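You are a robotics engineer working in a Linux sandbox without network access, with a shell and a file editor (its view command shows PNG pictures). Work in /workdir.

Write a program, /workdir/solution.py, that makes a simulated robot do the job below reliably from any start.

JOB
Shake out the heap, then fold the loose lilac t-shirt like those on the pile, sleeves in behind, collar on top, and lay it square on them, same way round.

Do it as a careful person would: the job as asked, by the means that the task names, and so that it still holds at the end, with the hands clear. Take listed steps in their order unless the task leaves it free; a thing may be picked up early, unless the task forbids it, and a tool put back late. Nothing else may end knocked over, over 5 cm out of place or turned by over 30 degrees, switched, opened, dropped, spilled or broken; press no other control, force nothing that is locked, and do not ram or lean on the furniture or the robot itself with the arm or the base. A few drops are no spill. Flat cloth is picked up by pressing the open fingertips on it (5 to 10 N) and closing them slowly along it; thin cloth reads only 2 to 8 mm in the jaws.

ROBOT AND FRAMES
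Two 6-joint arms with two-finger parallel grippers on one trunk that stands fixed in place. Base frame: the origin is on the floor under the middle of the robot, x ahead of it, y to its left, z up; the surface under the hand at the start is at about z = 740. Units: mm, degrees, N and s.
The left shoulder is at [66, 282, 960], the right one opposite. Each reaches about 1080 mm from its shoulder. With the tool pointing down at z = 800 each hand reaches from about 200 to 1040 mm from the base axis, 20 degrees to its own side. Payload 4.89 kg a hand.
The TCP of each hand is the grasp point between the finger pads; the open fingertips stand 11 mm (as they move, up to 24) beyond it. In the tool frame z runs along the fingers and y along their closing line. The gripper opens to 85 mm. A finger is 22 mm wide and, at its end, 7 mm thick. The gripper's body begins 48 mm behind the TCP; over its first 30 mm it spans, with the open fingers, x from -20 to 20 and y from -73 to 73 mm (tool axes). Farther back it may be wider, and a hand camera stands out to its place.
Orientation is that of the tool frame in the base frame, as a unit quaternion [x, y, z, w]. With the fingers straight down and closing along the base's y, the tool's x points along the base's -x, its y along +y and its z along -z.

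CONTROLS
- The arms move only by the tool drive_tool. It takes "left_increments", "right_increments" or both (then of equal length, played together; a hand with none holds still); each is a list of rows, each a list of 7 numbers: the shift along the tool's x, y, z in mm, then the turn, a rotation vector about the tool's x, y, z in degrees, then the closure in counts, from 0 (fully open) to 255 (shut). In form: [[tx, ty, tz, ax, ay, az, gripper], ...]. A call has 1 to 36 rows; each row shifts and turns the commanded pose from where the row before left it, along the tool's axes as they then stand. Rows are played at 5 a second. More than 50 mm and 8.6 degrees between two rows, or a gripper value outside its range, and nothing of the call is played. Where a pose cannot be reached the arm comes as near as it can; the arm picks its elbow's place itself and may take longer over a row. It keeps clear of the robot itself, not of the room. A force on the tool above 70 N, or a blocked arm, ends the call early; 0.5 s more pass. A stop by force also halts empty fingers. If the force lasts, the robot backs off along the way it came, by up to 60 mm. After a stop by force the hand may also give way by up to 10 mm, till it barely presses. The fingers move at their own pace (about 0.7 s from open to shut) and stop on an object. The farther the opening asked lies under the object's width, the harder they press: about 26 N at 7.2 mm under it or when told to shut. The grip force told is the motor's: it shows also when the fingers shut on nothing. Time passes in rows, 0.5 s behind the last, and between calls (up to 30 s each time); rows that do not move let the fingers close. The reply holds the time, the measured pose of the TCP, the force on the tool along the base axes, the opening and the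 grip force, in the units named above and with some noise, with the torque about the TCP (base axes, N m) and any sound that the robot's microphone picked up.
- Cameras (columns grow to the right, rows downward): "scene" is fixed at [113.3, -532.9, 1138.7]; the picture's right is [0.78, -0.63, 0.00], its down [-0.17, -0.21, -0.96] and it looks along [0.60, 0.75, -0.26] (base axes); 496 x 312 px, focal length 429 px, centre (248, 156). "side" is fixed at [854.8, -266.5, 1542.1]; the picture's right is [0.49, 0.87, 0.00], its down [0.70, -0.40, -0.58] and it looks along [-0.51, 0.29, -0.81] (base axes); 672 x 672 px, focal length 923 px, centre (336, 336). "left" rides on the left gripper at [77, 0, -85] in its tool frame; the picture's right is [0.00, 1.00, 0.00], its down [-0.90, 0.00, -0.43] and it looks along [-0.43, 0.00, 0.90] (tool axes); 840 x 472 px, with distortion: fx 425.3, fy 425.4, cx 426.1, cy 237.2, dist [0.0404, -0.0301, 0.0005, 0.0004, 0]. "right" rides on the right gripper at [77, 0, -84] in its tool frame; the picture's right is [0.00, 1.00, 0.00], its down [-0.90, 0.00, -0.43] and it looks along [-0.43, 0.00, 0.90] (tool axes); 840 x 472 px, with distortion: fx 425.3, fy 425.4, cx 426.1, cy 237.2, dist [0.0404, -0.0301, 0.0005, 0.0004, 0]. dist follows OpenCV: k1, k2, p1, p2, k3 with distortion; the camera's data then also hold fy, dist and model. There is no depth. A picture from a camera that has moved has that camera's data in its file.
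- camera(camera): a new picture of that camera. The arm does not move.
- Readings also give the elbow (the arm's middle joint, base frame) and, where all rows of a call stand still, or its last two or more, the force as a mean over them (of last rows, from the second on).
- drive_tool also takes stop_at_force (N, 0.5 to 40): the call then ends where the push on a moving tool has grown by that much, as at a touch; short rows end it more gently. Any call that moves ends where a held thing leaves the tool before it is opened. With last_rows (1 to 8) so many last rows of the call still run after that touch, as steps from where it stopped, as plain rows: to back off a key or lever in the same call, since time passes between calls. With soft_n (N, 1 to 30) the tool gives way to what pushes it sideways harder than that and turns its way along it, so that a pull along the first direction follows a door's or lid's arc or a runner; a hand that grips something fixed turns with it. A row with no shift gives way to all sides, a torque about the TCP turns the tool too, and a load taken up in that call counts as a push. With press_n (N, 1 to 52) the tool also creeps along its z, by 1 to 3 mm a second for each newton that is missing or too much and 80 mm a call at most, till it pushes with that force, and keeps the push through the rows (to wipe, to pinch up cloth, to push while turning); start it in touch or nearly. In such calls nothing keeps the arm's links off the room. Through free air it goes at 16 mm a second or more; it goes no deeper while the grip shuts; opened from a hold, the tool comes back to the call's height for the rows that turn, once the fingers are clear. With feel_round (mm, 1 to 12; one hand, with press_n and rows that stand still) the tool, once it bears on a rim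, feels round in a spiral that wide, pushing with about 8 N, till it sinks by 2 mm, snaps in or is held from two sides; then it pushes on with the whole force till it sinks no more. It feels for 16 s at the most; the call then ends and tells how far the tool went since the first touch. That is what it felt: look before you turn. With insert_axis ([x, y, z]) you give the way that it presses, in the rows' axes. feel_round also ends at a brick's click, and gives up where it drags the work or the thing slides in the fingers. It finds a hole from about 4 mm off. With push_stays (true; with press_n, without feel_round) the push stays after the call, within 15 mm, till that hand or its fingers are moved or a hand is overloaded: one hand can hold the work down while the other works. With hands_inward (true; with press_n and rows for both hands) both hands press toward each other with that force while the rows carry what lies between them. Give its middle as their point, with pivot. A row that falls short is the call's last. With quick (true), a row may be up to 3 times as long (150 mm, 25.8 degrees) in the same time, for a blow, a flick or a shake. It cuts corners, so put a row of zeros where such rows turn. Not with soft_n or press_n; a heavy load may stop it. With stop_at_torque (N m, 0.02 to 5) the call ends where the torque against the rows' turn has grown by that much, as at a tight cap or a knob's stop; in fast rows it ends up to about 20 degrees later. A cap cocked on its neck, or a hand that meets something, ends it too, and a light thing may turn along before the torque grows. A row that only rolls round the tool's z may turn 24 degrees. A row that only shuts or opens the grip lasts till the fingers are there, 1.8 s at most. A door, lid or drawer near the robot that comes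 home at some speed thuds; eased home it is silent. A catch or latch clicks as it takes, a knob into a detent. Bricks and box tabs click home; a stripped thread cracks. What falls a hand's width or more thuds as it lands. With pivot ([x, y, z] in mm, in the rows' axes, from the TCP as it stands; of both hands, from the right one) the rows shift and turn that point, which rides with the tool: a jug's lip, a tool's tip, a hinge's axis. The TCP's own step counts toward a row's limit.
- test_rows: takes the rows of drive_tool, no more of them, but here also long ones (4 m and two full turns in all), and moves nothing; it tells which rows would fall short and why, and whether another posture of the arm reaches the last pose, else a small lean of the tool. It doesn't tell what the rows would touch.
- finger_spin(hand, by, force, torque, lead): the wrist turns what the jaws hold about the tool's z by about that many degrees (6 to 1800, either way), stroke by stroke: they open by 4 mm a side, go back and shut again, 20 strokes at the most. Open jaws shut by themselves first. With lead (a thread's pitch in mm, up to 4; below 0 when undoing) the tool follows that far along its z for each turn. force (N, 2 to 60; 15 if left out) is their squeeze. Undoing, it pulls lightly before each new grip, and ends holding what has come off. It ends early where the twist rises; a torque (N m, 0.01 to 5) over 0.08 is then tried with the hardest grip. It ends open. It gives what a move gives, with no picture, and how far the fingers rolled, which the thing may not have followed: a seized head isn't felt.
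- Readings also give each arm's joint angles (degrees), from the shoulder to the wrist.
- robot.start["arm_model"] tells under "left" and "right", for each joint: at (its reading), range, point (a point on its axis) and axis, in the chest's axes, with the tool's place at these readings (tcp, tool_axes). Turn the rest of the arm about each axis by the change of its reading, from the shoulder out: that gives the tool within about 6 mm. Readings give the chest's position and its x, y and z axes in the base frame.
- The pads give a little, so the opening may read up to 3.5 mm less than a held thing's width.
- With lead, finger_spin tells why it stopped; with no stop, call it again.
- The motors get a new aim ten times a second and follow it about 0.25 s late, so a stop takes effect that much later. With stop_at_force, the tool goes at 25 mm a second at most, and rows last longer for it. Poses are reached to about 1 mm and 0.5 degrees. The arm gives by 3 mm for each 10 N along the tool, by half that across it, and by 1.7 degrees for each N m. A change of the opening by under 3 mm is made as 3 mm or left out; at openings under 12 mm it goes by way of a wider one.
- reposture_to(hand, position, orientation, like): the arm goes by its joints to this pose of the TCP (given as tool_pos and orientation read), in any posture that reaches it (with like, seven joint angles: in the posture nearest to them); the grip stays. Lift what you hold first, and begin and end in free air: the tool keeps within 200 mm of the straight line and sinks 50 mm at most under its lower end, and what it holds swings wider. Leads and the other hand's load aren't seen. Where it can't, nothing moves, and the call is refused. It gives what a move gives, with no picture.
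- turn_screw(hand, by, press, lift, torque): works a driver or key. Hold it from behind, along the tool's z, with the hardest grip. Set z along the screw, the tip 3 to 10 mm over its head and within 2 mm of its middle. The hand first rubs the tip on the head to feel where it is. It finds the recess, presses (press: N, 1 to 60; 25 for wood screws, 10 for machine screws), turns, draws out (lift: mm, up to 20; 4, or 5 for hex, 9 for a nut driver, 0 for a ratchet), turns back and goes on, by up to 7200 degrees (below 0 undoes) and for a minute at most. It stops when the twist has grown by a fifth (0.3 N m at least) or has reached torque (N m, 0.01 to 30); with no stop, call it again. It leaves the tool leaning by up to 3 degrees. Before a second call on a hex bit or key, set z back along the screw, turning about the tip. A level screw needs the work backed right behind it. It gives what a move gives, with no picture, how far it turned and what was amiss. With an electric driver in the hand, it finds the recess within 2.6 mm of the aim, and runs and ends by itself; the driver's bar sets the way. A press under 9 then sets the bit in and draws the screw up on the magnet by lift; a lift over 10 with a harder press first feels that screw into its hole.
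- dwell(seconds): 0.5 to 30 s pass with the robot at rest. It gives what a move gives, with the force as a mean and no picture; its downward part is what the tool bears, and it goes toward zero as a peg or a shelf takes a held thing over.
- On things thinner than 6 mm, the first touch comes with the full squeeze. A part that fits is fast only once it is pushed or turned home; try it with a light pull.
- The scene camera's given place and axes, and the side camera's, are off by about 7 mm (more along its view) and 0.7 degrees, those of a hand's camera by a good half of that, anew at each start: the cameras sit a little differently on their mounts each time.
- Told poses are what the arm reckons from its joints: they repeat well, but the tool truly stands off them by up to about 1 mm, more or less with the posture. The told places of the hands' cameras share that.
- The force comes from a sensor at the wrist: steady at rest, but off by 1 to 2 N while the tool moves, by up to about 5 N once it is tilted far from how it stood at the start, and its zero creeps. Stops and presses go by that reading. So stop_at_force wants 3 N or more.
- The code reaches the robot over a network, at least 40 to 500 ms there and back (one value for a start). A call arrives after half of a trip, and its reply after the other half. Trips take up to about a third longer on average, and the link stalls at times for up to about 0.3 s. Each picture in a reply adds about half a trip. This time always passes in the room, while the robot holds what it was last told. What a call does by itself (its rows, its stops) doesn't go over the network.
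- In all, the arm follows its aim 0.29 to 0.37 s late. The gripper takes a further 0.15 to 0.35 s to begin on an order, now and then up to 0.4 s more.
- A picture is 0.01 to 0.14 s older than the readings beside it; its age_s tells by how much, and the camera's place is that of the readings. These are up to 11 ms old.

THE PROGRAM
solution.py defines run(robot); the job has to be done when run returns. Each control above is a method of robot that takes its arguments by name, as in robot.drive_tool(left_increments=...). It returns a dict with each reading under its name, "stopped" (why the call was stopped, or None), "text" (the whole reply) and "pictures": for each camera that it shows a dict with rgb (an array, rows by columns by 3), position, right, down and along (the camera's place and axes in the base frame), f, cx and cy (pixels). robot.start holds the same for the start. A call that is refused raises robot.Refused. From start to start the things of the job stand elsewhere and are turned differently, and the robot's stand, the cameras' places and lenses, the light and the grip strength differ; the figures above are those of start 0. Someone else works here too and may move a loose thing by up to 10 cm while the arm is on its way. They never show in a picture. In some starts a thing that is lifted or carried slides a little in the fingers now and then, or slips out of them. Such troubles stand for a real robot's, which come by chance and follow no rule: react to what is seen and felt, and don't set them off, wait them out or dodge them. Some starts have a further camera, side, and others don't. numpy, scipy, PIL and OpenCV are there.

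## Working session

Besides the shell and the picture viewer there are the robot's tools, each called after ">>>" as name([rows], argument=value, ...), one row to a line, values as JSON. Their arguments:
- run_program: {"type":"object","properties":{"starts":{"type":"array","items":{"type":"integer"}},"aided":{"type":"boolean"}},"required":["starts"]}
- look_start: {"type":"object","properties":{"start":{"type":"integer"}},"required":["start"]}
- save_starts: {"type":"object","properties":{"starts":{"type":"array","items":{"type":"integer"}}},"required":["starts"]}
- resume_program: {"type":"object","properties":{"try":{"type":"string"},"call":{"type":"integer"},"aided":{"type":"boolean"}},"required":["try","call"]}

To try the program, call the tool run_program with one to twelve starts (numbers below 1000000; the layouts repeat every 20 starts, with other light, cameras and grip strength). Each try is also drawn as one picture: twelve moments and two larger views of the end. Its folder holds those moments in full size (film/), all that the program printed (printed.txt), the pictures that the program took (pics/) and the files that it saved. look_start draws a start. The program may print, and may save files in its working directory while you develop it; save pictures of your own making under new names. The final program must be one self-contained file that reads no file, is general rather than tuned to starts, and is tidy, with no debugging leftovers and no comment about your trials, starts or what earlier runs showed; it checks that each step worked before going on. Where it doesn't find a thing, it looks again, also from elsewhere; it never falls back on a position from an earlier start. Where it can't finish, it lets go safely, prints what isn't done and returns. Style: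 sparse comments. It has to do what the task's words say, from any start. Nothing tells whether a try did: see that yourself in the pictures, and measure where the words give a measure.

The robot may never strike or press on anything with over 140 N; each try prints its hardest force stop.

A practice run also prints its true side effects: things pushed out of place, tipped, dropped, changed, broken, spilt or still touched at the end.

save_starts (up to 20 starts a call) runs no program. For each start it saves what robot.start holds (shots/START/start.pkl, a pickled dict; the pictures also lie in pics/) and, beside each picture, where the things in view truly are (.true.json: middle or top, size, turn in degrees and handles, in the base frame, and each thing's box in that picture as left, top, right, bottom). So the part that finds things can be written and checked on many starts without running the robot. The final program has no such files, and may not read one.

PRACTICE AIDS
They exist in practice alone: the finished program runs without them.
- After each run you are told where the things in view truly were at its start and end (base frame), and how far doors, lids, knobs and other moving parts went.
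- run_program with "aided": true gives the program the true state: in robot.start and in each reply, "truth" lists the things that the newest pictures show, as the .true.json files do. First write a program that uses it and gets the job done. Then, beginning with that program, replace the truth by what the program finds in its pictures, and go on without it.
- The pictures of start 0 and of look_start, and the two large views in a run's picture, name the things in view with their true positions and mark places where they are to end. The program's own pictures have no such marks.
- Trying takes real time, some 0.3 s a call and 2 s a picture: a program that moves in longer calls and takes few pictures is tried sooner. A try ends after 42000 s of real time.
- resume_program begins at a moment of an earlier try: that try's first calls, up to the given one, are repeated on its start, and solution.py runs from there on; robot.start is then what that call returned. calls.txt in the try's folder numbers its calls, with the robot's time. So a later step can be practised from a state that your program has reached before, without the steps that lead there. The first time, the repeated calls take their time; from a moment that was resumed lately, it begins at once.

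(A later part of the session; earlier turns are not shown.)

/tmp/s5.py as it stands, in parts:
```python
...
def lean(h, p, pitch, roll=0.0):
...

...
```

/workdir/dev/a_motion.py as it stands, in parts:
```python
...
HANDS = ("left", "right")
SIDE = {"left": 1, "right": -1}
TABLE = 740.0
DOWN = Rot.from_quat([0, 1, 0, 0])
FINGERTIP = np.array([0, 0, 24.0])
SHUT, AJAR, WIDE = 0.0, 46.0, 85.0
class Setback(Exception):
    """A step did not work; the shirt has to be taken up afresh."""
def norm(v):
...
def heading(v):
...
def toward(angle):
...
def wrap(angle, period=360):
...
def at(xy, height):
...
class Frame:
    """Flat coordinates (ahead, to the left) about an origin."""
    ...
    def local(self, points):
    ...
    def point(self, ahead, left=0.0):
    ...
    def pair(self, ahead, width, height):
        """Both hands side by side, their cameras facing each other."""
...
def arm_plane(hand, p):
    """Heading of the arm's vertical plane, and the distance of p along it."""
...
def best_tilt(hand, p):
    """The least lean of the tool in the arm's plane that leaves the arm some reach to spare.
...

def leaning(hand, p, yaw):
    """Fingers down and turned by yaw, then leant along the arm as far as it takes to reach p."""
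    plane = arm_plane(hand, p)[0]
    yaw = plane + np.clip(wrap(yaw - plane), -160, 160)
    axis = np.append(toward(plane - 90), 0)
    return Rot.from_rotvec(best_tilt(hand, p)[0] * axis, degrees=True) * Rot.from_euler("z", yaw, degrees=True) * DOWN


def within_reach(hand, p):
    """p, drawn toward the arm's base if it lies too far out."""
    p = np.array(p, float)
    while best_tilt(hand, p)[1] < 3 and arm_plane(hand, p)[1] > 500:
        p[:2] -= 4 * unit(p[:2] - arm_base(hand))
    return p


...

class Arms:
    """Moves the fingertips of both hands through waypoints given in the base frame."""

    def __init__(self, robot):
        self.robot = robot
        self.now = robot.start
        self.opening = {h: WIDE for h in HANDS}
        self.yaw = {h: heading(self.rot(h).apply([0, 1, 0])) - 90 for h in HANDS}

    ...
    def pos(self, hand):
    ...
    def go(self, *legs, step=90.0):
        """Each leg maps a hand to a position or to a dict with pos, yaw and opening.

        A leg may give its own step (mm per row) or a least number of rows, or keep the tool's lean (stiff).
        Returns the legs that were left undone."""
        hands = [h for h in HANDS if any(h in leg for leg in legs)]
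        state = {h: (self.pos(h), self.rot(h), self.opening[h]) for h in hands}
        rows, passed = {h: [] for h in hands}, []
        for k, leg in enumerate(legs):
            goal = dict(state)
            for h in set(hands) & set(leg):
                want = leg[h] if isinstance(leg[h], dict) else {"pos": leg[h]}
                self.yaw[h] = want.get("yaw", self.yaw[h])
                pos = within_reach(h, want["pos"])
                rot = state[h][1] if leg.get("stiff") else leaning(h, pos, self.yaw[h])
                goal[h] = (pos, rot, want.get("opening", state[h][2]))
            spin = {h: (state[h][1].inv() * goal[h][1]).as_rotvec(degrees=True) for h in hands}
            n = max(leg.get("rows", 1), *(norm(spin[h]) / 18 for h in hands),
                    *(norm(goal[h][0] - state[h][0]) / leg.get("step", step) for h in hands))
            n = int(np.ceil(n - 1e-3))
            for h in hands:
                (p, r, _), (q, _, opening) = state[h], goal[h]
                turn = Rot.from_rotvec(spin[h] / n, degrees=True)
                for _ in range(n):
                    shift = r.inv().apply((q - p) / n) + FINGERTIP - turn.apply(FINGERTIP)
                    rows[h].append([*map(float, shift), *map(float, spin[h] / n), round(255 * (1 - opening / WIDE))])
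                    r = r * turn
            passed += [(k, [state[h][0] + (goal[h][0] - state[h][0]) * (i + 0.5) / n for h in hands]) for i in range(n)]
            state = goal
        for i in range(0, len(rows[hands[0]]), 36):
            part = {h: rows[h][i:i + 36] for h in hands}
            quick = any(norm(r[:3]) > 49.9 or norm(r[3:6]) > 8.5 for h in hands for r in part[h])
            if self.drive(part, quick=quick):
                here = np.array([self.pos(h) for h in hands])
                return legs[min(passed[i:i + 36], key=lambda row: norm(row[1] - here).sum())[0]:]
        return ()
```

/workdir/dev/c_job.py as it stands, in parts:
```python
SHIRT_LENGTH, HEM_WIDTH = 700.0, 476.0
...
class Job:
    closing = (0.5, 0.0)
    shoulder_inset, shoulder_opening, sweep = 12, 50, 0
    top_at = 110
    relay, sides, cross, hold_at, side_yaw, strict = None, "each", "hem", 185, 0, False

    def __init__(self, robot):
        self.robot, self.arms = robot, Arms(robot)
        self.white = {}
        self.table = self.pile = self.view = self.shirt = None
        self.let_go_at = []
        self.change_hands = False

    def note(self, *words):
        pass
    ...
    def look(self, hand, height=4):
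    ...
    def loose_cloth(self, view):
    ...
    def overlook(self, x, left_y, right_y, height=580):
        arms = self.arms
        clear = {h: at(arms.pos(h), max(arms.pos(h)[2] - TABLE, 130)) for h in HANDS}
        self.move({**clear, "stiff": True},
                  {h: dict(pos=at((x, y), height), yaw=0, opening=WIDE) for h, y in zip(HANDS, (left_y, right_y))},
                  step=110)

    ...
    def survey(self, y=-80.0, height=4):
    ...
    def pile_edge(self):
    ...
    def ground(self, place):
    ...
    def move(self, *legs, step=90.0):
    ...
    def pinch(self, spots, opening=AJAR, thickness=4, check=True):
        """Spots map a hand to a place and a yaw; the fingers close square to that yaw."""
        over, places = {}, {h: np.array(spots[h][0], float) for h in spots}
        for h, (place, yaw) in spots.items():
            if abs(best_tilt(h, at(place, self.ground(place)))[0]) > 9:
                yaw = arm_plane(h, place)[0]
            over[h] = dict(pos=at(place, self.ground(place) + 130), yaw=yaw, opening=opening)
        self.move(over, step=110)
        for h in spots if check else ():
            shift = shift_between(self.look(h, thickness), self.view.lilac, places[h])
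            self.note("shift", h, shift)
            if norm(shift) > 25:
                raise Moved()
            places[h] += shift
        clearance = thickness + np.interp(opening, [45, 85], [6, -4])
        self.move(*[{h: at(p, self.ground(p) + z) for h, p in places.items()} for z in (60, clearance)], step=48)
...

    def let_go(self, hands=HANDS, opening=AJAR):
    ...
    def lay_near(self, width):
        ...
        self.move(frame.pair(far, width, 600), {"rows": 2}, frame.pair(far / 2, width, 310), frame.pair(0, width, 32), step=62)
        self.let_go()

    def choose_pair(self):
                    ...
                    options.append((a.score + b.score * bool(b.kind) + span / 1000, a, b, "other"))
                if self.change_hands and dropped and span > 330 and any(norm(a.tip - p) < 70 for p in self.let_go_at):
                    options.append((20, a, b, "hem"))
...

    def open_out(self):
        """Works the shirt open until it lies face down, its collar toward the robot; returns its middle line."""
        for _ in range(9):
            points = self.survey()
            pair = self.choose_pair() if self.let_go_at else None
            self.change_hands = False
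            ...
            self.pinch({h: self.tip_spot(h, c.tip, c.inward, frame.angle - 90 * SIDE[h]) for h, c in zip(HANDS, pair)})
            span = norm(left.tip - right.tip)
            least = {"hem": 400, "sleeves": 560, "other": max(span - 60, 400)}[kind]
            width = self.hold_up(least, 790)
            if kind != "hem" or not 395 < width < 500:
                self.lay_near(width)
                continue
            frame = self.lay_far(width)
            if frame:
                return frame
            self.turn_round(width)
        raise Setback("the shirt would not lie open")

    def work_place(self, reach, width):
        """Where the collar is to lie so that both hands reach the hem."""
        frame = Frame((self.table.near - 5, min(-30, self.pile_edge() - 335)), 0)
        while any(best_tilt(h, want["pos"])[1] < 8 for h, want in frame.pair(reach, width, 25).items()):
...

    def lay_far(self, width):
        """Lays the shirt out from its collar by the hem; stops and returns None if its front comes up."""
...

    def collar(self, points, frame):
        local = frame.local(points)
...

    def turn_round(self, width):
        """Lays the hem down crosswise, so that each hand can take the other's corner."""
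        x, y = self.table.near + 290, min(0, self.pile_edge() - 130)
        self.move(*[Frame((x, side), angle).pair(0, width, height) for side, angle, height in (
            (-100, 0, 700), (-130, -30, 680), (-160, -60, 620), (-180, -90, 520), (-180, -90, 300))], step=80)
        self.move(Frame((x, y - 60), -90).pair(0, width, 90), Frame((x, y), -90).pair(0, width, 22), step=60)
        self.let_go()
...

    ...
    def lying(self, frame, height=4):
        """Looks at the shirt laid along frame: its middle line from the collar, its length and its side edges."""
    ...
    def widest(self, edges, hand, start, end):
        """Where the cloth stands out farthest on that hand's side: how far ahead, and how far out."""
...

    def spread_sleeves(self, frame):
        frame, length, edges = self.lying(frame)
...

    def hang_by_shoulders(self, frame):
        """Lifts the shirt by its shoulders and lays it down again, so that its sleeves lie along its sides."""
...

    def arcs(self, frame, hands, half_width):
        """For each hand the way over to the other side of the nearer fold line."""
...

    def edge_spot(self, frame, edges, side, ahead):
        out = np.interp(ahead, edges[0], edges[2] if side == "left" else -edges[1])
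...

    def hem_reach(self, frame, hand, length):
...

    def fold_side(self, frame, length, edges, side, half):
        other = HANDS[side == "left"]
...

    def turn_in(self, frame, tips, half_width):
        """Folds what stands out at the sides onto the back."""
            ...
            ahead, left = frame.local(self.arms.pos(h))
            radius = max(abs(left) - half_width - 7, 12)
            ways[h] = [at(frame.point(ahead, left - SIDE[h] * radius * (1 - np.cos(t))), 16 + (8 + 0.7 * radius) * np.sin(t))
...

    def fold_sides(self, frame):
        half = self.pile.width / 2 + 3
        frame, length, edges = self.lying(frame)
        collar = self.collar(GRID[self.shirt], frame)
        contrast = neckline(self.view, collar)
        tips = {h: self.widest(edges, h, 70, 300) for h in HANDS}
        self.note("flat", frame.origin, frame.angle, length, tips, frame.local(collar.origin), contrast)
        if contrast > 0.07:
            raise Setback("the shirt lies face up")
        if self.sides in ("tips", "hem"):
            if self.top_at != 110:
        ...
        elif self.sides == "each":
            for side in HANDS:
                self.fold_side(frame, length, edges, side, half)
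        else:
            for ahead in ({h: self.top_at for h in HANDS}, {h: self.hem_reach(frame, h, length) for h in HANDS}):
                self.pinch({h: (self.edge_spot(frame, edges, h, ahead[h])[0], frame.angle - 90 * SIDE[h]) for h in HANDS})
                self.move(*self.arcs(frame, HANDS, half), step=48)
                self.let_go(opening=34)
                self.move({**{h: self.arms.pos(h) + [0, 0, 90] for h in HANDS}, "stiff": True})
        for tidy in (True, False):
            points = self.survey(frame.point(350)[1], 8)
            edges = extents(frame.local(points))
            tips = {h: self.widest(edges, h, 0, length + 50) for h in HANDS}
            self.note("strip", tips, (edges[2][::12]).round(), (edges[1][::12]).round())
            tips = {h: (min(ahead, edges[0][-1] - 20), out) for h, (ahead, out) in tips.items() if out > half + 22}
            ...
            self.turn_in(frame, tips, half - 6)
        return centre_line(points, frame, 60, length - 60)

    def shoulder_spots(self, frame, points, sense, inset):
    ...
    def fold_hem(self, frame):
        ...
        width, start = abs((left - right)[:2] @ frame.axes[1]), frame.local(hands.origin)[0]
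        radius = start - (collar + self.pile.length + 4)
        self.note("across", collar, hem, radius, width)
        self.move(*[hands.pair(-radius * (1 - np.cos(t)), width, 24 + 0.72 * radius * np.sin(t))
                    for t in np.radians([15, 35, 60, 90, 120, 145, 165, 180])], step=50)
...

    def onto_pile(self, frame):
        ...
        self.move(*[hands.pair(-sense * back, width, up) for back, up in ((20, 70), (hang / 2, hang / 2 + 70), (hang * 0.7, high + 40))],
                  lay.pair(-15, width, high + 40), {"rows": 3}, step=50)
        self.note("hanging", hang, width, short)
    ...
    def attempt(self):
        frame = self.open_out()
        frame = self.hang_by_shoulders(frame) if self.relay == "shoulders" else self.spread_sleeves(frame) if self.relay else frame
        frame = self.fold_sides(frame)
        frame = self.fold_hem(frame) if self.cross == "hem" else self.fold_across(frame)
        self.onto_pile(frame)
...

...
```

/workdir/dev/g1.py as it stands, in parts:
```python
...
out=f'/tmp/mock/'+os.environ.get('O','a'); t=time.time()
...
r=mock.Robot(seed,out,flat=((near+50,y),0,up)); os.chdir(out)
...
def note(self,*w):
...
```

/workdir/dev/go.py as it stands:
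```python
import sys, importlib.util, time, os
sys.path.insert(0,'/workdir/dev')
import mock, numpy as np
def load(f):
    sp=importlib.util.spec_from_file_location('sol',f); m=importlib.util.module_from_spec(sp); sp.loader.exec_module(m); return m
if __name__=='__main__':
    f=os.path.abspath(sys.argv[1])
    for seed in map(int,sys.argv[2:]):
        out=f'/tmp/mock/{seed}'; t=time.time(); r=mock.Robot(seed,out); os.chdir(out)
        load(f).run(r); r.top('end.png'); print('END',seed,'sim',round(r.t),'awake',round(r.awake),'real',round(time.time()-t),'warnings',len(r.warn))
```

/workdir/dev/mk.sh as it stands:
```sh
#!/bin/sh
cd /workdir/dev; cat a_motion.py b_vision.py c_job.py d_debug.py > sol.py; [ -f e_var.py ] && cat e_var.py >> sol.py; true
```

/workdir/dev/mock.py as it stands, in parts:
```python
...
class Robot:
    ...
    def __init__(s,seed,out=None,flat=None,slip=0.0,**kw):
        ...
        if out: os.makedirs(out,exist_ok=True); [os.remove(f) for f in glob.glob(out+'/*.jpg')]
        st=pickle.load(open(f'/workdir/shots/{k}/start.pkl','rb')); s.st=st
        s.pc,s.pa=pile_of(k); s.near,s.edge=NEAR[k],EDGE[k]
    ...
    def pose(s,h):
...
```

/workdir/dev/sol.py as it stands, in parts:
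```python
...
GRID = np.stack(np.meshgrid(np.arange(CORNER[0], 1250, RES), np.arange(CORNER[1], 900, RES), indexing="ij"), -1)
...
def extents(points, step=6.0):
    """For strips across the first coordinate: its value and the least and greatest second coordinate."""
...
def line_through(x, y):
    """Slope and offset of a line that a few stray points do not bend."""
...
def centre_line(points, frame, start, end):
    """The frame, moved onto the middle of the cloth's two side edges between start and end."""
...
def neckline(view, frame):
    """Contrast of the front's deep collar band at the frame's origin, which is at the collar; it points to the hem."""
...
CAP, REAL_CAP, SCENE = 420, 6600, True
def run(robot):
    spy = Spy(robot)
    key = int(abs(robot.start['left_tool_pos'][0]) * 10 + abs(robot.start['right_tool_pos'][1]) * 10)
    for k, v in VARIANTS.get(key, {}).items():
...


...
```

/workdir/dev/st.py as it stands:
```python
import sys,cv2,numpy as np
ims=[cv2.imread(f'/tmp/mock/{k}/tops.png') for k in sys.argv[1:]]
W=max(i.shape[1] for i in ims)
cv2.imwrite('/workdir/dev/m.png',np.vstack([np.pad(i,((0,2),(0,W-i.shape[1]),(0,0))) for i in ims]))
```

View /workdir/dev/m_b.png

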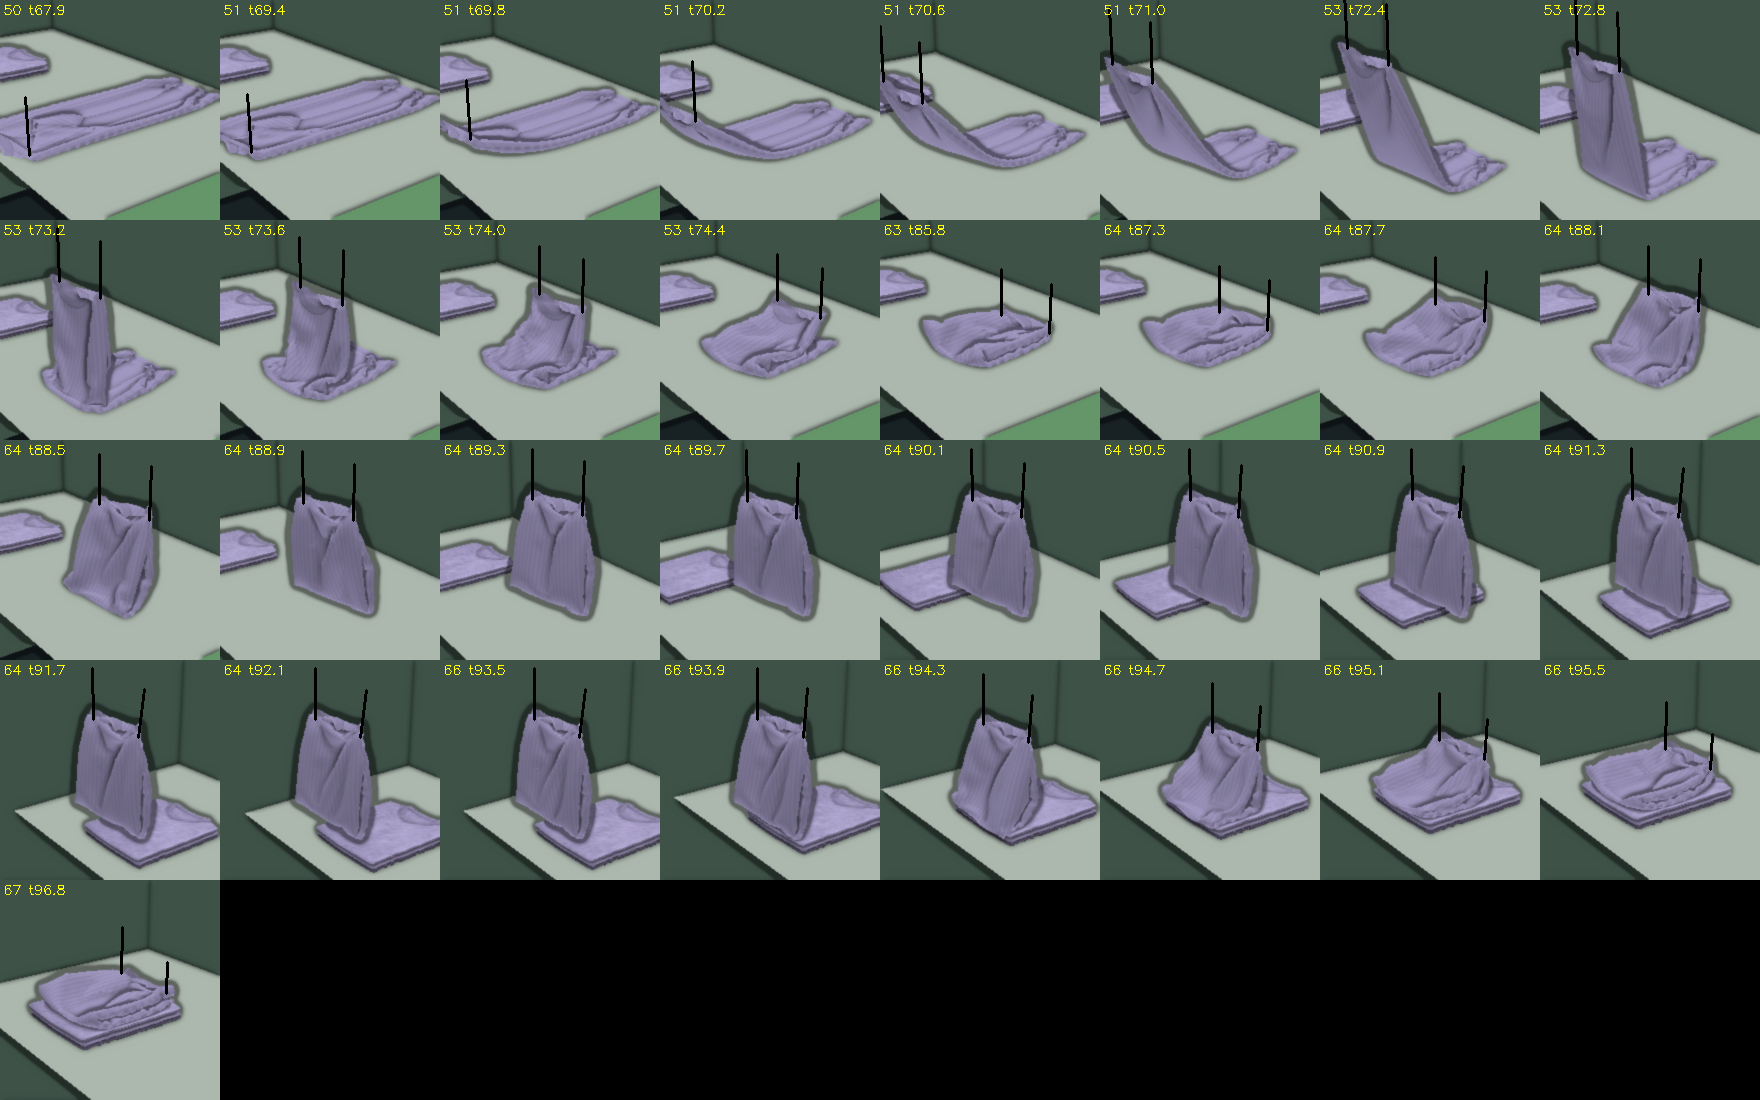

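```bash
cd /workdir/dev; python3 - <<'EOF'
s=open('a_motion.py').read()
def rep(old,new):
    global s
    assert old in s, old
    s=s.replace(old,new)
rep("def leaning(hand, p, yaw):","def leaning(hand, p, yaw, least=-90):")
rep("Rot.from_rotvec(best_tilt(hand, p)[0] * axis","Rot.from_rotvec(max(best_tilt(hand, p)[0], least) * axis")
rep("leaning(h, pos, self.yaw[h])","leaning(h, pos, self.yaw[h], self.lean[h])")
rep("""        self.yaw = {h: heading""","""        self.lean = {h: -90 for h in HANDS}
        self.yaw = {h: heading""")
open('a_motion.py','w').write(s)
s=open('c_job.py').read()
rep("""            if abs(best_tilt(h, at(place, self.ground(place)))[0]) > 9:""","""            if abs(best_tilt(h, at(place, self.ground(place)))[0]) > 9 or self.arms.lean[h] > 9:""")
rep("""        arms = self.arms
        clear = {h: at(arms.pos(h), max(arms.pos(h)[2] - TABLE, 130)) for h in HANDS}
""","""        arms = self.arms
        arms.lean = {h: -90 for h in HANDS}
        clear = {h: at(arms.pos(h), max(arms.pos(h)[2] - TABLE, 130)) for h in HANDS}
""")
a=s.index("    def lay_far(self"); b=s.index("    def collar(")
s=s[:a]+'''    def back_toward_robot(self, width):
        """Trails the collar of the shirt, which hangs by its hem, on the table and looks at its far side."""
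        frame = Frame((self.table.near + 40, -70), 0)
        self.move(frame.pair(260, width, 690), frame.pair(0, width, 440), step=58)
        contrast = []
        for h in HANDS:
            view = self.look(h)
            contrast.append(neckline(view, self.collar(GRID[self.loose_cloth(view)], Frame(frame.origin, 180))))
        self.note("face", contrast)
        return max(contrast) > 0.06

    def lay_far(self, width):
        """Draws the shirt by its hem over the table's near edge until it lies stretched out."""
        hang = SHIRT_LENGTH - 18
        frame = self.work_place(hang, width)
        self.move(frame.pair(-15, width, hang + 45), {"rows": 3}, frame.pair(-15, width, hang - self.overhang),
                  frame.pair(hang - 210, width, 130), frame.pair(hang - 80, width, 45), frame.pair(hang + 4, width, 18), step=58)
        if self.sides == "hem":
            self.move(*self.arcs(frame, HANDS), step=40)
        self.let_go(opening=34)
        return frame

'''+s[b:]
rep("""            frame = self.lay_far(width)
            if frame:
                return frame
            self.turn_round(width)
""","""            if self.back_toward_robot(width):
                return self.lay_far(width)
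            self.turn_round(width)
""")
rep("    top_at = 110\n","    top_at, overhang, lean = 110, 90, 32\n")
a=s.index("    def hang_by_shoulders("); b=s.index("    def edge_spot(")
s=s[:a]+'''    def arcs(self, frame, hands, creases=None):
        """Legs that take each hand over its crease (mm from the middle line) and as far beyond it."""
        ways = {}
        for h in hands:
            ahead, left = frame.local(self.arms.pos(h))
            radius = max(abs(left) - (creases[h] if creases else self.pile.width / 2) - 18, 12)
            ways[h] = [at(frame.point(ahead, left - np.sign(left) * radius * (1 - np.cos(t))),
                          14 + (4 + 0.65 * radius) * np.sin(t)) for t in np.radians([30, 60, 90, 120, 150, 180])]
        return [{h: way[i] for h, way in ways.items()} for i in range(6)]

'''+s[b:]
a=s.index("    def fold_side("); b=s.index("    def turn_in(")
s=s[:a]+'''    def fold_side(self, frame, length, edges, side, creases):
        """Folds one side onto the back: that side's hand takes the hem, the other leans across to the shoulder."""
        other = HANDS[side == "left"]
        self.arms.lean[other] = self.lean
        self.pinch({side: self.edge_spot(frame, edges, side, self.hem_reach(frame, side, length)),
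                    other: self.edge_spot(frame, edges, side, self.top_at)})
        self.move(*self.arcs(frame, HANDS, {side: creases[1], other: creases[0]}), step=48)
        self.let_go(opening=34)

'''+s[b:]
rep("""            for side in HANDS:
                self.fold_side(frame, length, edges, side, half)
        else:
            for ahead in ({h: self.top_at for h in HANDS}, {h: self.hem_reach(frame, h, length) for h in HANDS}):
                self.pinch({h: (self.edge_spot(frame, edges, h, ahead[h])[0], frame.angle - 90 * SIDE[h]) for h in HANDS})
                self.move(*self.arcs(frame, HANDS, half), step=48)
                self.let_go(opening=34)
                self.move({**{h: self.arms.pos(h) + [0, 0, 90] for h in HANDS}, "stiff": True})
""","""            self.fold_side(frame, length, edges, "left", (half, half))
            edges = extents(frame.local(self.survey(frame.point(350)[1], 6)))
            self.note("half", edges[2][::10].round(), edges[1][::10].round())
            first = np.polyval(line_through(edges[0][15:-8], edges[2][15:-8]), [self.top_at, length - 24])
            self.fold_side(frame, length, edges, "right", np.clip(2 * half - first, half - 30, half + 30))
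""")
rep("""            points = self.survey(frame.point(350)[1], 8)
            edges = extents(frame.local(points))
""","""            points = self.survey(frame.point(350)[1], 8)
            frame = centre_line(points, frame, 60, length - 60)
            edges = extents(frame.local(points))
""")
rep("        return centre_line(points, frame, 60, length - 60)\n","        return frame\n")
rep("""        frame = self.hang_by_shoulders(frame) if self.relay == "shoulders" else self.spread_sleeves(frame) if self.relay else frame
""","""        frame = self.spread_sleeves(frame) if self.relay else frame
""")
rep("            radius = max(abs(left) - half_width - 7, 12)","            radius = max(abs(left) - half_width - 14, 12)")
open('c_job.py','w').write(s)
EOF
./mk.sh; r(){ o=$1; shift; O=$o timeout 550 python3 g1.py "$@" > /tmp/o$o.txt 2>&1; }; (r a 4 1 & r b 16 1 'cross="sh"'; wait; r c 7 0 & r d 1 1 relay=1 'cross="sh"'; wait); for o in a b c d; do grep -v -E "^(key)" /tmp/o$o.txt | sed 's/|.*//' | cut -c1-170; done; python3 st.py a b c d
```

```text
pile [520. 510.] 0.0 -60
20 t24 r16 face [0.107 0.104] 
   !! call 21 right hits the wall
   !! call 22 right hits the wall
   !! call 23 right hits the wall
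25 t35 r23 flat [269.3 -30. ] -0.616 691 {l:[141. 294.5] r:[147. 305.5]} [ 1.5 -0.7] 0.00256
36 t50 r27 half [ 81. 136. 136. 137. 138. 138. 139. 139. 138. 137. 137. 130.] [ -81. -196. -266. -283. -247. -220. -219. -219. -218. -219. -217. -212.]
   !! call 37 arms near each other 1
   !! call 40 arms near each other 11
47 t64 r32 strip {l:[519.9 136.1] r:[603.9 137.9]} [ 78. 130. 132. 134. 136. 134. 134. 136. 135. 127.] [ -80. -132. -134. -132. -134. -134. -135. -135. -135. -129.]
   !! call 51 right hits the wall
   !! call 52 right hits the wall
   !! call 53 right hits the wall
53 t72 r34 across -3.49 688 308 205 
58 t82 r42 packet -334 [-79. 127. 135. 143. 143. 147. 149. 47.] [-101. -107. -137. -141. -143. -145. -151. -149.] 0
65 t95 r52 hanging 285 208 0 
70 t102 r58 inspect 
END 4 sim 102 awake 52 real 59 warnings 8
pile [711. 471.] 8.0 -81.0
19 t23 r15 face [0.0929 0.0934] 
24 t34 r21 flat [473.7 -34.6] 0.983 598 {l:[ 75. 300.4] r:[ 72. 287.6]} [ 0.1 -0.8] 0.00446
   !! call 25 arms near each other 15
35 t49 r27 half [ 78. 145. 146. 147. 146. 144. 143. 144. 143. 136. 127.] [-200. -276. -250. -216. -207. -208. -209. -210. -211. -212. -149.]
   !! call 36 arms near each other -3
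   !! call 39 arms near each other 2
   !! call 42 arms near each other 13
46 t63 r31 strip {l:[ 32.4 139.7] r:[ 53.4 138.1]} [ 72. 136. 135. 133. 132. 130. 131. 127. 116.] [ -82. -132. -133. -135. -134. -132. -129. -125. -118.]
54 t74 r37 across 358 449 324 216 
59 t81 r42 packet 364 [ 20. 142. 135. 131. 128. 137. 142. 139.] [ -62. -133. -136. -131. -132. -137. -141. -158.] 0.0375
66 t95 r53 hanging 326 229 50 
73 t105 r63 inspect 
END 16 sim 105 awake 55 real 64 warnings 4
pile [581. 535.] 2.0 -60
19 t23 r15 face [0.00895 0.00957] 
   !! call 23 left row 2 joint 6 at its end at [761.  53. 939.]
   STOP 23 left hand out of reach, approached as far as the arm can: row 2 (joint 6 at its end)
   !! call 24 left row 1 joint 6 at its end at [778.  31. 920.]
   STOP 24 left hand out of reach, approached as far as the arm can: row 1 (joint 6 at its end)
   !! call 25 left row 1 joint 6 at its end at [778.  31. 920.]
   STOP 25 left hand out of reach, approached as far as the arm can: row 1 (joint 6 at its end)
25 t34 r22 setback an arm could not make its move 
QUIT
Traceback (most recent call last):
  File "/workdir/dev/g1.py", line 26, in <module>
    import cv2; cv2.imwrite('tops.png',np.hstack([cv2.resize(t,None,fx=.55,fy=.55,interpolation=cv2.INTER_AREA) for t in tops[1:]])[...,::-1]); r.top('end.png'); print('E
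                                       ~~~~~~~~~^^^^^^^^^^^^^^^^^^^^^^^^^^^^^^^^^^^^^^^^^^^^^^^^^^^^^^^^^^^^^^^^^^^^^^^^^^^^^^^^^^^
ValueError: need at least one array to concatenate
pile [536. 338.] 7.0 -214.0
19 t23 r16 face [0.0948 0.0961] 
   !! call 20 right hits the wall
   !! call 21 right hits the wall
   !! call 22 right hits the wall
24 t34 r22 lying [ 282.6 -161.1] -0.597 664 469 {l:[144.1 299.6] r:[144.1 300.5]}
35 t47 r27 flat [ 357. -161.8] -0.714 566 {l:[130.8 246.4] r:[289.8 231.6]} [ 0.3 -1.9] 0.0391
46 t61 r32 half [-51. 148. 166. 147. 148. 151. 147. 142. 145. 148.] [ -75. -220. -226. -201. -214. -220. -219. -218. -215. -215.]
   !! call 47 arms near each other -14
   !! call 50 arms near each other 5
57 t76 r38 strip {l:[103.9 161.3] r:[127.9 162.6]} [ 76. 150. 138. 140. 146. 144. 138. 136. 126.] [ -86. -150. -162. -142. -144. -142. -142. -136. 76.]
67 t88 r44 strip {l:[ 98.3 160.8] r:[263.3 153.1]} [ 71. 153. 139. 145. 153. 146. 139. 137.] [ 45. -137. -142. -152. -152. -144. -138. -132.]
75 t99 r50 across 352 484 313 229 
80 t106 r55 packet 371 [ 91. 143. 152. 158. 152. 150. 147. 163.] [ -55. -153. -154. -153. -149. -155. -148. -124.] 0.0539
87 t121 r66 hanging 323 237 0 
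92 t128 r72 inspect 
END 1 sim 128 awake 59 real 73 warnings 5
```

View /workdir/dev/m.png

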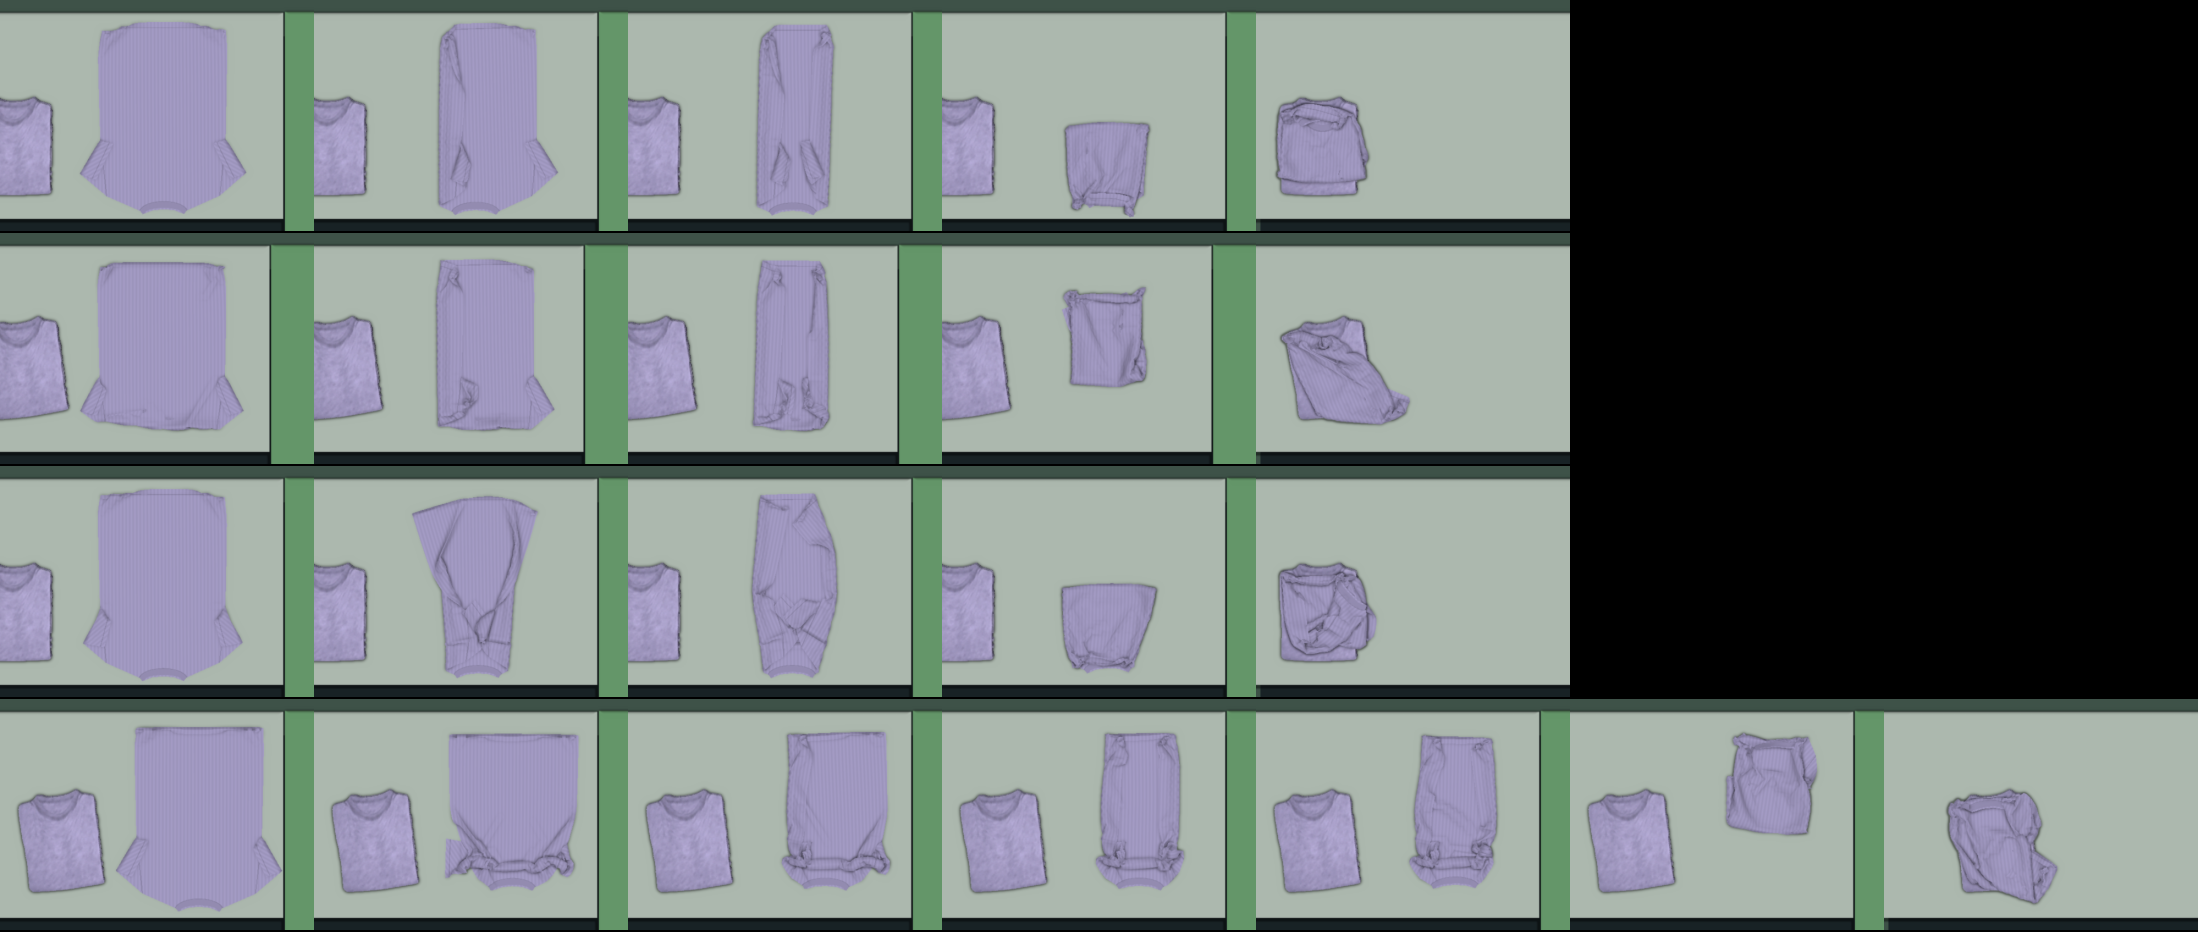

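```bash
cd /workdir/dev; python3 - <<'EOF'
s=open('a_motion.py').read()
def rep(old,new):
    global s
    assert old in s, old
    s=s.replace(old,new)
a=s.index("def leaning("); b=s.index("def within_reach(")
s=s[:a]+'''def posture(hand, p, yaw, least=-90):
    """Heading of the arm's plane, lean of the tool in it, and the yaw as far as the wrist allows it."""
    plane = arm_plane(hand, p)[0]
    return np.array([plane, max(best_tilt(hand, p)[0], least), plane + np.clip(wrap(yaw - plane), -160, 160)])


def orientation(plane, lean, yaw):
    return Rot.from_rotvec(lean * np.append(toward(plane - 90), 0), degrees=True) * Rot.from_euler("z", yaw, degrees=True) * DOWN


def posture_of(hand, p, rot):
    plane, fingers = arm_plane(hand, p)[0], rot.apply([0, 0, 1])
    lean = np.degrees(np.arctan2(fingers[:2] @ toward(plane), -fingers[2]))
    upright = orientation(plane, lean, 0).inv() * rot
    return np.array([plane, lean, plane + wrap(-heading(upright.apply([1, 0, 0])) - plane)])


'''+s[b:]
a=s.index("        state = {h: (self.pos(h)"); b=s.index("        for i in range(0, len(rows[hands[0]]), 36):")
s=s[:a]+'''        poses = {h: [(self.pos(h), self.rot(h), self.opening[h])] for h in hands}
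        leg_of_row = []
        for k, leg in enumerate(legs):
            ends = {}
            for h in hands:
                p, rot, opening = poses[h][-1]
                want = leg.get(h, p) if isinstance(leg.get(h), dict) else {"pos": leg.get(h, p)}
                self.yaw[h] = want.get("yaw", self.yaw[h])
                q, start = within_reach(h, want["pos"]) if h in leg else p, posture_of(h, p, rot)
                end = posture(h, q, self.yaw[h], self.lean[h]) if h in leg and not leg.get("stiff") else start
                ends[h] = p, q, start, end, want.get("opening", opening)
            n = int(np.ceil(max(max(leg.get("rows", 1), norm(q - p) / leg.get("step", step), norm((end - start)[1:]) / 18)
                                for p, q, start, end, _ in ends.values()) - 1e-3))
            for h, (p, q, start, end, opening) in ends.items():
                poses[h] += [(p + t * (q - p), orientation(*(start + t * (end - start))), opening)
                             for t in np.arange(1, n + 1) / n]
            leg_of_row += [k] * n
        rows = {h: [row_between(a, b) for a, b in zip(poses[h], poses[h][1:])] for h in hands}
'''+s[b:]
a=s.index("                here = np.array(["); b=s.index("        return ()")
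s=s[:a]+'''                off = sum(norm([pose[0] - self.pos(h) for pose in poses[h][i:i + 36]]) for h in hands)
                return legs[leg_of_row[min(i + off.argmin(), len(leg_of_row) - 1)]:]
'''+s[b:]
rep("class Arms:",'''def row_between(start, end):
    (p, r, _), (q, s, opening) = start, end
    turn = r.inv() * s
    shift = r.inv().apply(q - p) + FINGERTIP - turn.apply(FINGERTIP)
    return [*map(float, shift), *map(float, turn.as_rotvec(degrees=True)), round(255 * (1 - opening / WIDE))]


class Arms:''')
open('a_motion.py','w').write(s)

s=open('c_job.py').read()
a=s.index("    def back_toward_robot("); b=s.index("    def lay_far(")
s=s[:a]+s[b:]
rep("""            span = norm(left.tip - right.tip)
""","""            span = norm(left.tip - right.tip)
            if face_up and kind == "hem":
                self.turn_round(min(span, HEM_WIDTH) - 40)
                face_up = False
                continue
""")
rep("""        for _ in range(9):
            points = self.survey()
""","""        face_up = False
        for _ in range(12):
            points = GRID[self.shirt] if face_up else self.survey()
""")
rep("""            if self.back_toward_robot(width):
                return self.lay_far(width)
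            self.turn_round(width)
""","""            frame, length, edges = self.lying(self.lay_far(width))
            collar = self.collar(GRID[self.shirt], frame)
            contrast = neckline(self.view, collar)
            self.note("flat", frame.origin, frame.angle, length, frame.local(collar.origin), contrast,
                      edges[2][::10].round(), edges[1][::10].round())
            face_up = contrast > 0.06
            if not face_up and length > 630:
                return frame, length, edges
""")
rep("""    def fold_sides(self, frame):
        half = self.pile.width / 2 + 3
        frame, length, edges = self.lying(frame)
        collar = self.collar(GRID[self.shirt], frame)
        contrast = neckline(self.view, collar)
        tips = {h: self.widest(edges, h, 70, 300) for h in HANDS}
        self.note("flat", frame.origin, frame.angle, length, tips, frame.local(collar.origin), contrast)
        if contrast > 0.07:
            raise Setback("the shirt lies face up")
""","""    def fold_sides(self, frame, length, edges):
        half = self.pile.width / 2 + 3
""")
a=s.index("""        if self.sides in ("tips", "hem"):"""); b=s.index("""            self.fold_side(frame, length, edges, "left\"""")
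s=s[:a]+"        if True:\n"+s[b:]
rep("""        if self.sides == "hem":
            self.move(*self.arcs(frame, HANDS), step=40)
""","")
a=s.index("    def spread_sleeves("); b=s.index("    def arcs(")
s=s[:a]+s[b:]
rep("""        frame = self.open_out()
        frame = self.spread_sleeves(frame) if self.relay else frame
        frame = self.fold_sides(frame)
""","""        frame = self.fold_sides(*self.open_out())
""")
rep("Frame((self.table.near - 5, min(-30","Frame((self.table.near - 22, min(-30")
rep("""        self.move(frame.pair(-15, width, hang + 45), {"rows": 3}, frame.pair(-15, width, hang - self.overhang),""",
"""        self.move({**frame.pair(-8, width, hang + 60), "rows": 7}, {"rows": 2}, frame.pair(-8, width, hang - self.overhang),""")
rep("""        self.move(*[Frame((x, side), angle).pair(0, width, height) for side, angle, height in (
            (-100, 0, 700), (-130, -30, 680),""","""        self.move({**{h: self.arms.pos(h) + [-60, 0, 90] for h in HANDS}, "stiff": True},
                  *[Frame((x, side), angle).pair(0, width, height) for side, angle, height in (
            (-100, 0, 640), (-130, -30, 680),""")
rep("radius = start - (collar + self.pile.length + 4)","radius = start - (collar + self.pile.length + 8) - 18")
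rep("24 + 0.72 * radius * np.sin(t))","24 + 0.65 * radius * np.sin(t))")
rep("""lay.pair(-15, width, high + 40), {"rows": 3}, step=50)""","""{**lay.pair(-15, width, high + 40), "rows": 15}, step=50)""")
open('c_job.py','w').write(s)
EOF
./mk.sh; r(){ o=$1; shift; O=$o timeout 550 python3 g1.py "$@" > /tmp/o$o.txt 2>&1; }; (r b 16 1 & r c 7 0 'cross="sh"'; wait); for o in b c; do grep -v -E "^(key)" /tmp/o$o.txt | sed 's/|.*//' | cut -c1-170; done; python3 st.py b c
```

```text
pile [711. 471.] 8.0 -81.0
21 t31 r17 flat [387.1 -35.2] 0.774 668 [1.8 0.8] 0.00118 [ 84. 209. 275. 268. 235. 230. 229. 231. 232. 233. 232. 235.] [ -78. -207. -279. -274. -243. -228. -229. -230. -
32 t45 r22 half [ 96. 141. 143. 144. 145. 146. 145. 147. 148. 149. 142. 127.] [ -68. -195. -263. -262. -227. -210. -211. -212. -212. -213. -214. -211.]
   !! call 33 arms near each other -5
   !! call 36 arms near each other 2
43 t59 r26 strip {l:[523.7 131.7] r:[595.7 131.5]} [ 86. 119. 122. 127. 130. 129. 129. 130. 129. 110.] [ -82. -117. -126. -125. -128. -130. -129. -130. -131. -124.]
49 t68 r28 across -0.306 675 289 203 
54 t76 r34 packet -344 [-39. 103. 127. 136. 138. 139. 140. 144.] [ -65. -95. -130. -134. -137. -140. -144. -147.] 0
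61 t90 r45 hanging 288 194 35 
68 t99 r56 inspect 
END 16 sim 100 awake 50 real 57 warnings 2
pile [581. 535.] 2.0 -60
21 t31 r17 flat [293.7 -27. ] 0.298 688 [ 0.7 -0.1] 0.094 [ 80. 194. 247. 267. 251. 228. 230. 232. 234. 235. 231. 225.] [ -80. -206. -277. -285. -249. -230. -230. -232. -
47 t80 r45 flat [399.1 -57.8] 4.37 588 [ 1.5 -0.3] 0.0158 [-65. 211. 283. 282. 240. 229. 229. 228. 225. 211. 212.] [ -89. -202. -245. -278. -260. -233. -229. -226. -224. 
59 t100 r60 trail [ 660.7 -214.6] 630 
70 t122 r82 trail [ 582.6 -363. ] 471 
81 t146 r106 trail [ 662.2 -261. ] 586 
107 t195 r154 trail [ 460.7 -270.4] 586 
118 t218 r175 trail [ 628.1 -275.6] 563 
129 t240 r196 trail [ 619.7 -289.6] 549 
168 t311 r268 trail [ 575.5 -335.6] 498 
179 t333 r299 trail [ 482.2 -397.2] 463 
190 t356 r340 trail [ 517.5 -352.6] 489 
192 t360 r351 setback the shirt stays tangled 
QUIT
END 7 sim 360 awake 258 real 352 warnings 0
```

View /workdir/dev/m.png

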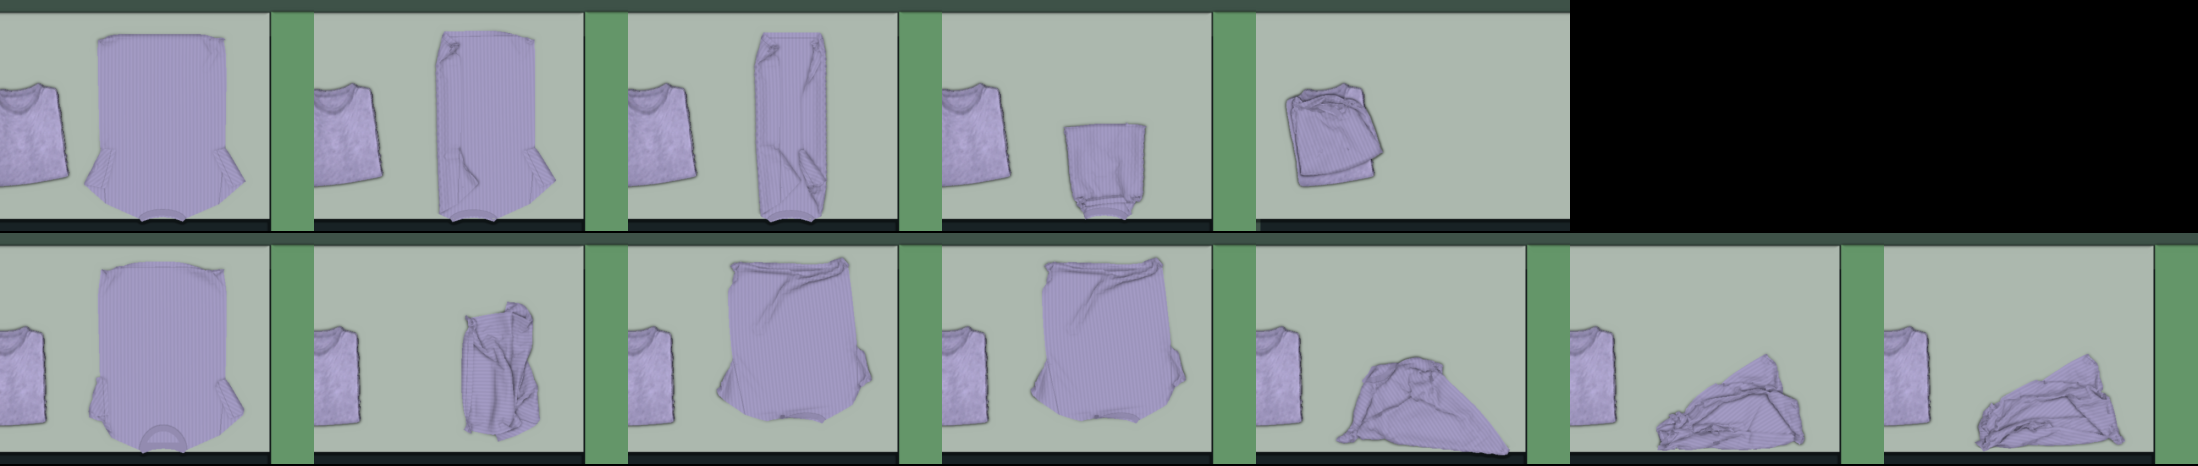

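```bash
cd /workdir/dev; python3 - <<'EOF'
s=open('c_job.py').read()
def rep(old,new):
    global s
    assert old in s, old
    s=s.replace(old,new)
rep("x, y = self.table.near + 290, min(0, self.pile_edge() - 130)","x, y = self.table.near + 290, min(90, self.pile_edge() - 100)")
rep("(-180, -90, 520), (-180, -90, 300))], step=80)","(-200, -90, 520), (-200, -90, 330))], step=80)")
rep("self.move(Frame((x, y - 60), -90).pair(0, width, 90), Frame((x, y), -90).pair(0, width, 22), step=60)",
    "self.move(*[Frame((x, side), -90).pair(0, width, height) for side, height in ((-150, 190), (y - 110, 45), (y, 18))], step=60)")
rep("""        self.let_go()
        self.change_hands = True""","""        self.let_go(opening=34)
        self.change_hands = self.hem_down = True""")
rep("        self.change_hands = False\n\n    def note","        self.change_hands = self.hem_down = False\n\n    def note")
rep("""                if self.change_hands and dropped and span > 330""","""                if self.hem_down and dropped and span > 330""")
rep("""            self.change_hands = False
            if pair is None""","""            again = self.hem_down and not self.change_hands
            self.change_hands = self.hem_down = False
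            if pair is None""")
rep("""                return frame, length, edges
""","""                return frame, length, edges
            self.hem_down = face_up or not again
""")
open('c_job.py','w').write(s)
import pickle
V={}
for k,v in {4:dict(cross='hem'),16:dict(cross='hem'),0:dict(cross='hem',overhang=30),7:dict(cross='sh'),1:dict(cross='sh',sweep=35),13:dict(cross='sh',overhang=30)}.items():
    st=pickle.load(open(f'/workdir/shots/{k}/start.pkl','rb'))
    V[int(abs(st['left_tool_pos'][0])*10+abs(st['right_tool_pos'][1])*10)]=v
open('e_var.py','w').write('VARIANTS = %r\nCAP, REAL_CAP = 400, 7000\n'%V); print(V)
EOF
./mk.sh; r(){ o=$1; shift; O=$o timeout 250 python3 g1.py "$@" > /tmp/o$o.txt 2>&1; }; (r b 1 0 & r c 7 0; wait); for o in b c; do grep -v -E "^(key)" /tmp/o$o.txt | sed 's/|.*//' | cut -c1-150; done; python3 st.py b c
```

```text
{10153: {'cross': 'hem'}, 9270: {'cross': 'hem'}, 9085: {'cross': 'hem', 'overhang': 30}, 9015: {'cross': 'sh'}, 8165: {'cross': 'sh', 'sweep': 35}, 8114: {'cross': 'sh', 'overhang': 30}}
pile [536. 338.] 7.0 -214.0
21 t32 r17 flat [ 317. -164.5] -0.671 615 [ 0.3 12.8] 0.0253 [ 76. 212. 285. 252. 228. 229. 232. 234. 235. 232. 225.] [ 53. -262. -287. -254. -230. -2
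   !! call 25 right hits the wall
27 t36 r19 moved
   !! call 28 right hits the wall
   !! call 31 right hits the wall
33 t42 r20 moved
   !! call 34 right hits the wall
39 t48 r21 moved
   !! call 43 right hits the wall
45 t54 r22 moved
   !! call 46 right hits the wall
51 t60 r23 moved
Not done
END 1 sim 60 awake 19 real 24 warnings 6
pile [581. 535.] 2.0 -60
21 t31 r16 flat [293.7 -27. ] 0.298 688 [ 0.7 -0.1] 0.094 [ 80. 194. 247. 267. 251. 228. 230. 232. 234. 235. 231. 225.] [ -80. -206. -277. -285. -249.
47 t80 r41 flat [339.1 -38.3] 0.955 642 [1.6 0.8] 0.000977 [ 69. 200. 273. 304. 271. 222. 223. 222. 223. 220. 209. -122.] [ -87. -184. -229. -272. -24
58 t95 r46 half [ 81. 132. 137. 154. 147. 146. 149. 150. 153. 156. 183. -104.] [ -77. -172. -219. -264. -235. -220. -217. -216. -213. -210. -195. -146
69 t110 r50 strip {l:[580.4 160.2] r:[163.4 158. ]} [ 79. 132. 131. 133. 132. 131. 132. 133. 142. 88.] [ 53. -92. -147. -132. -130. -131. -132. -133. 
77 t120 r55 across 409 464 323 165 
82 t127 r60 packet 335 [ 42. 145. 138. 133. 131. 128. 115. 106.] [ -83. -134. -137. -140. -145. -132. -109. -99.] 0.059
89 t141 r69 hanging 314 177 15 
96 t151 r77 inspect 
END 7 sim 151 awake 80 real 77 warnings 0
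```

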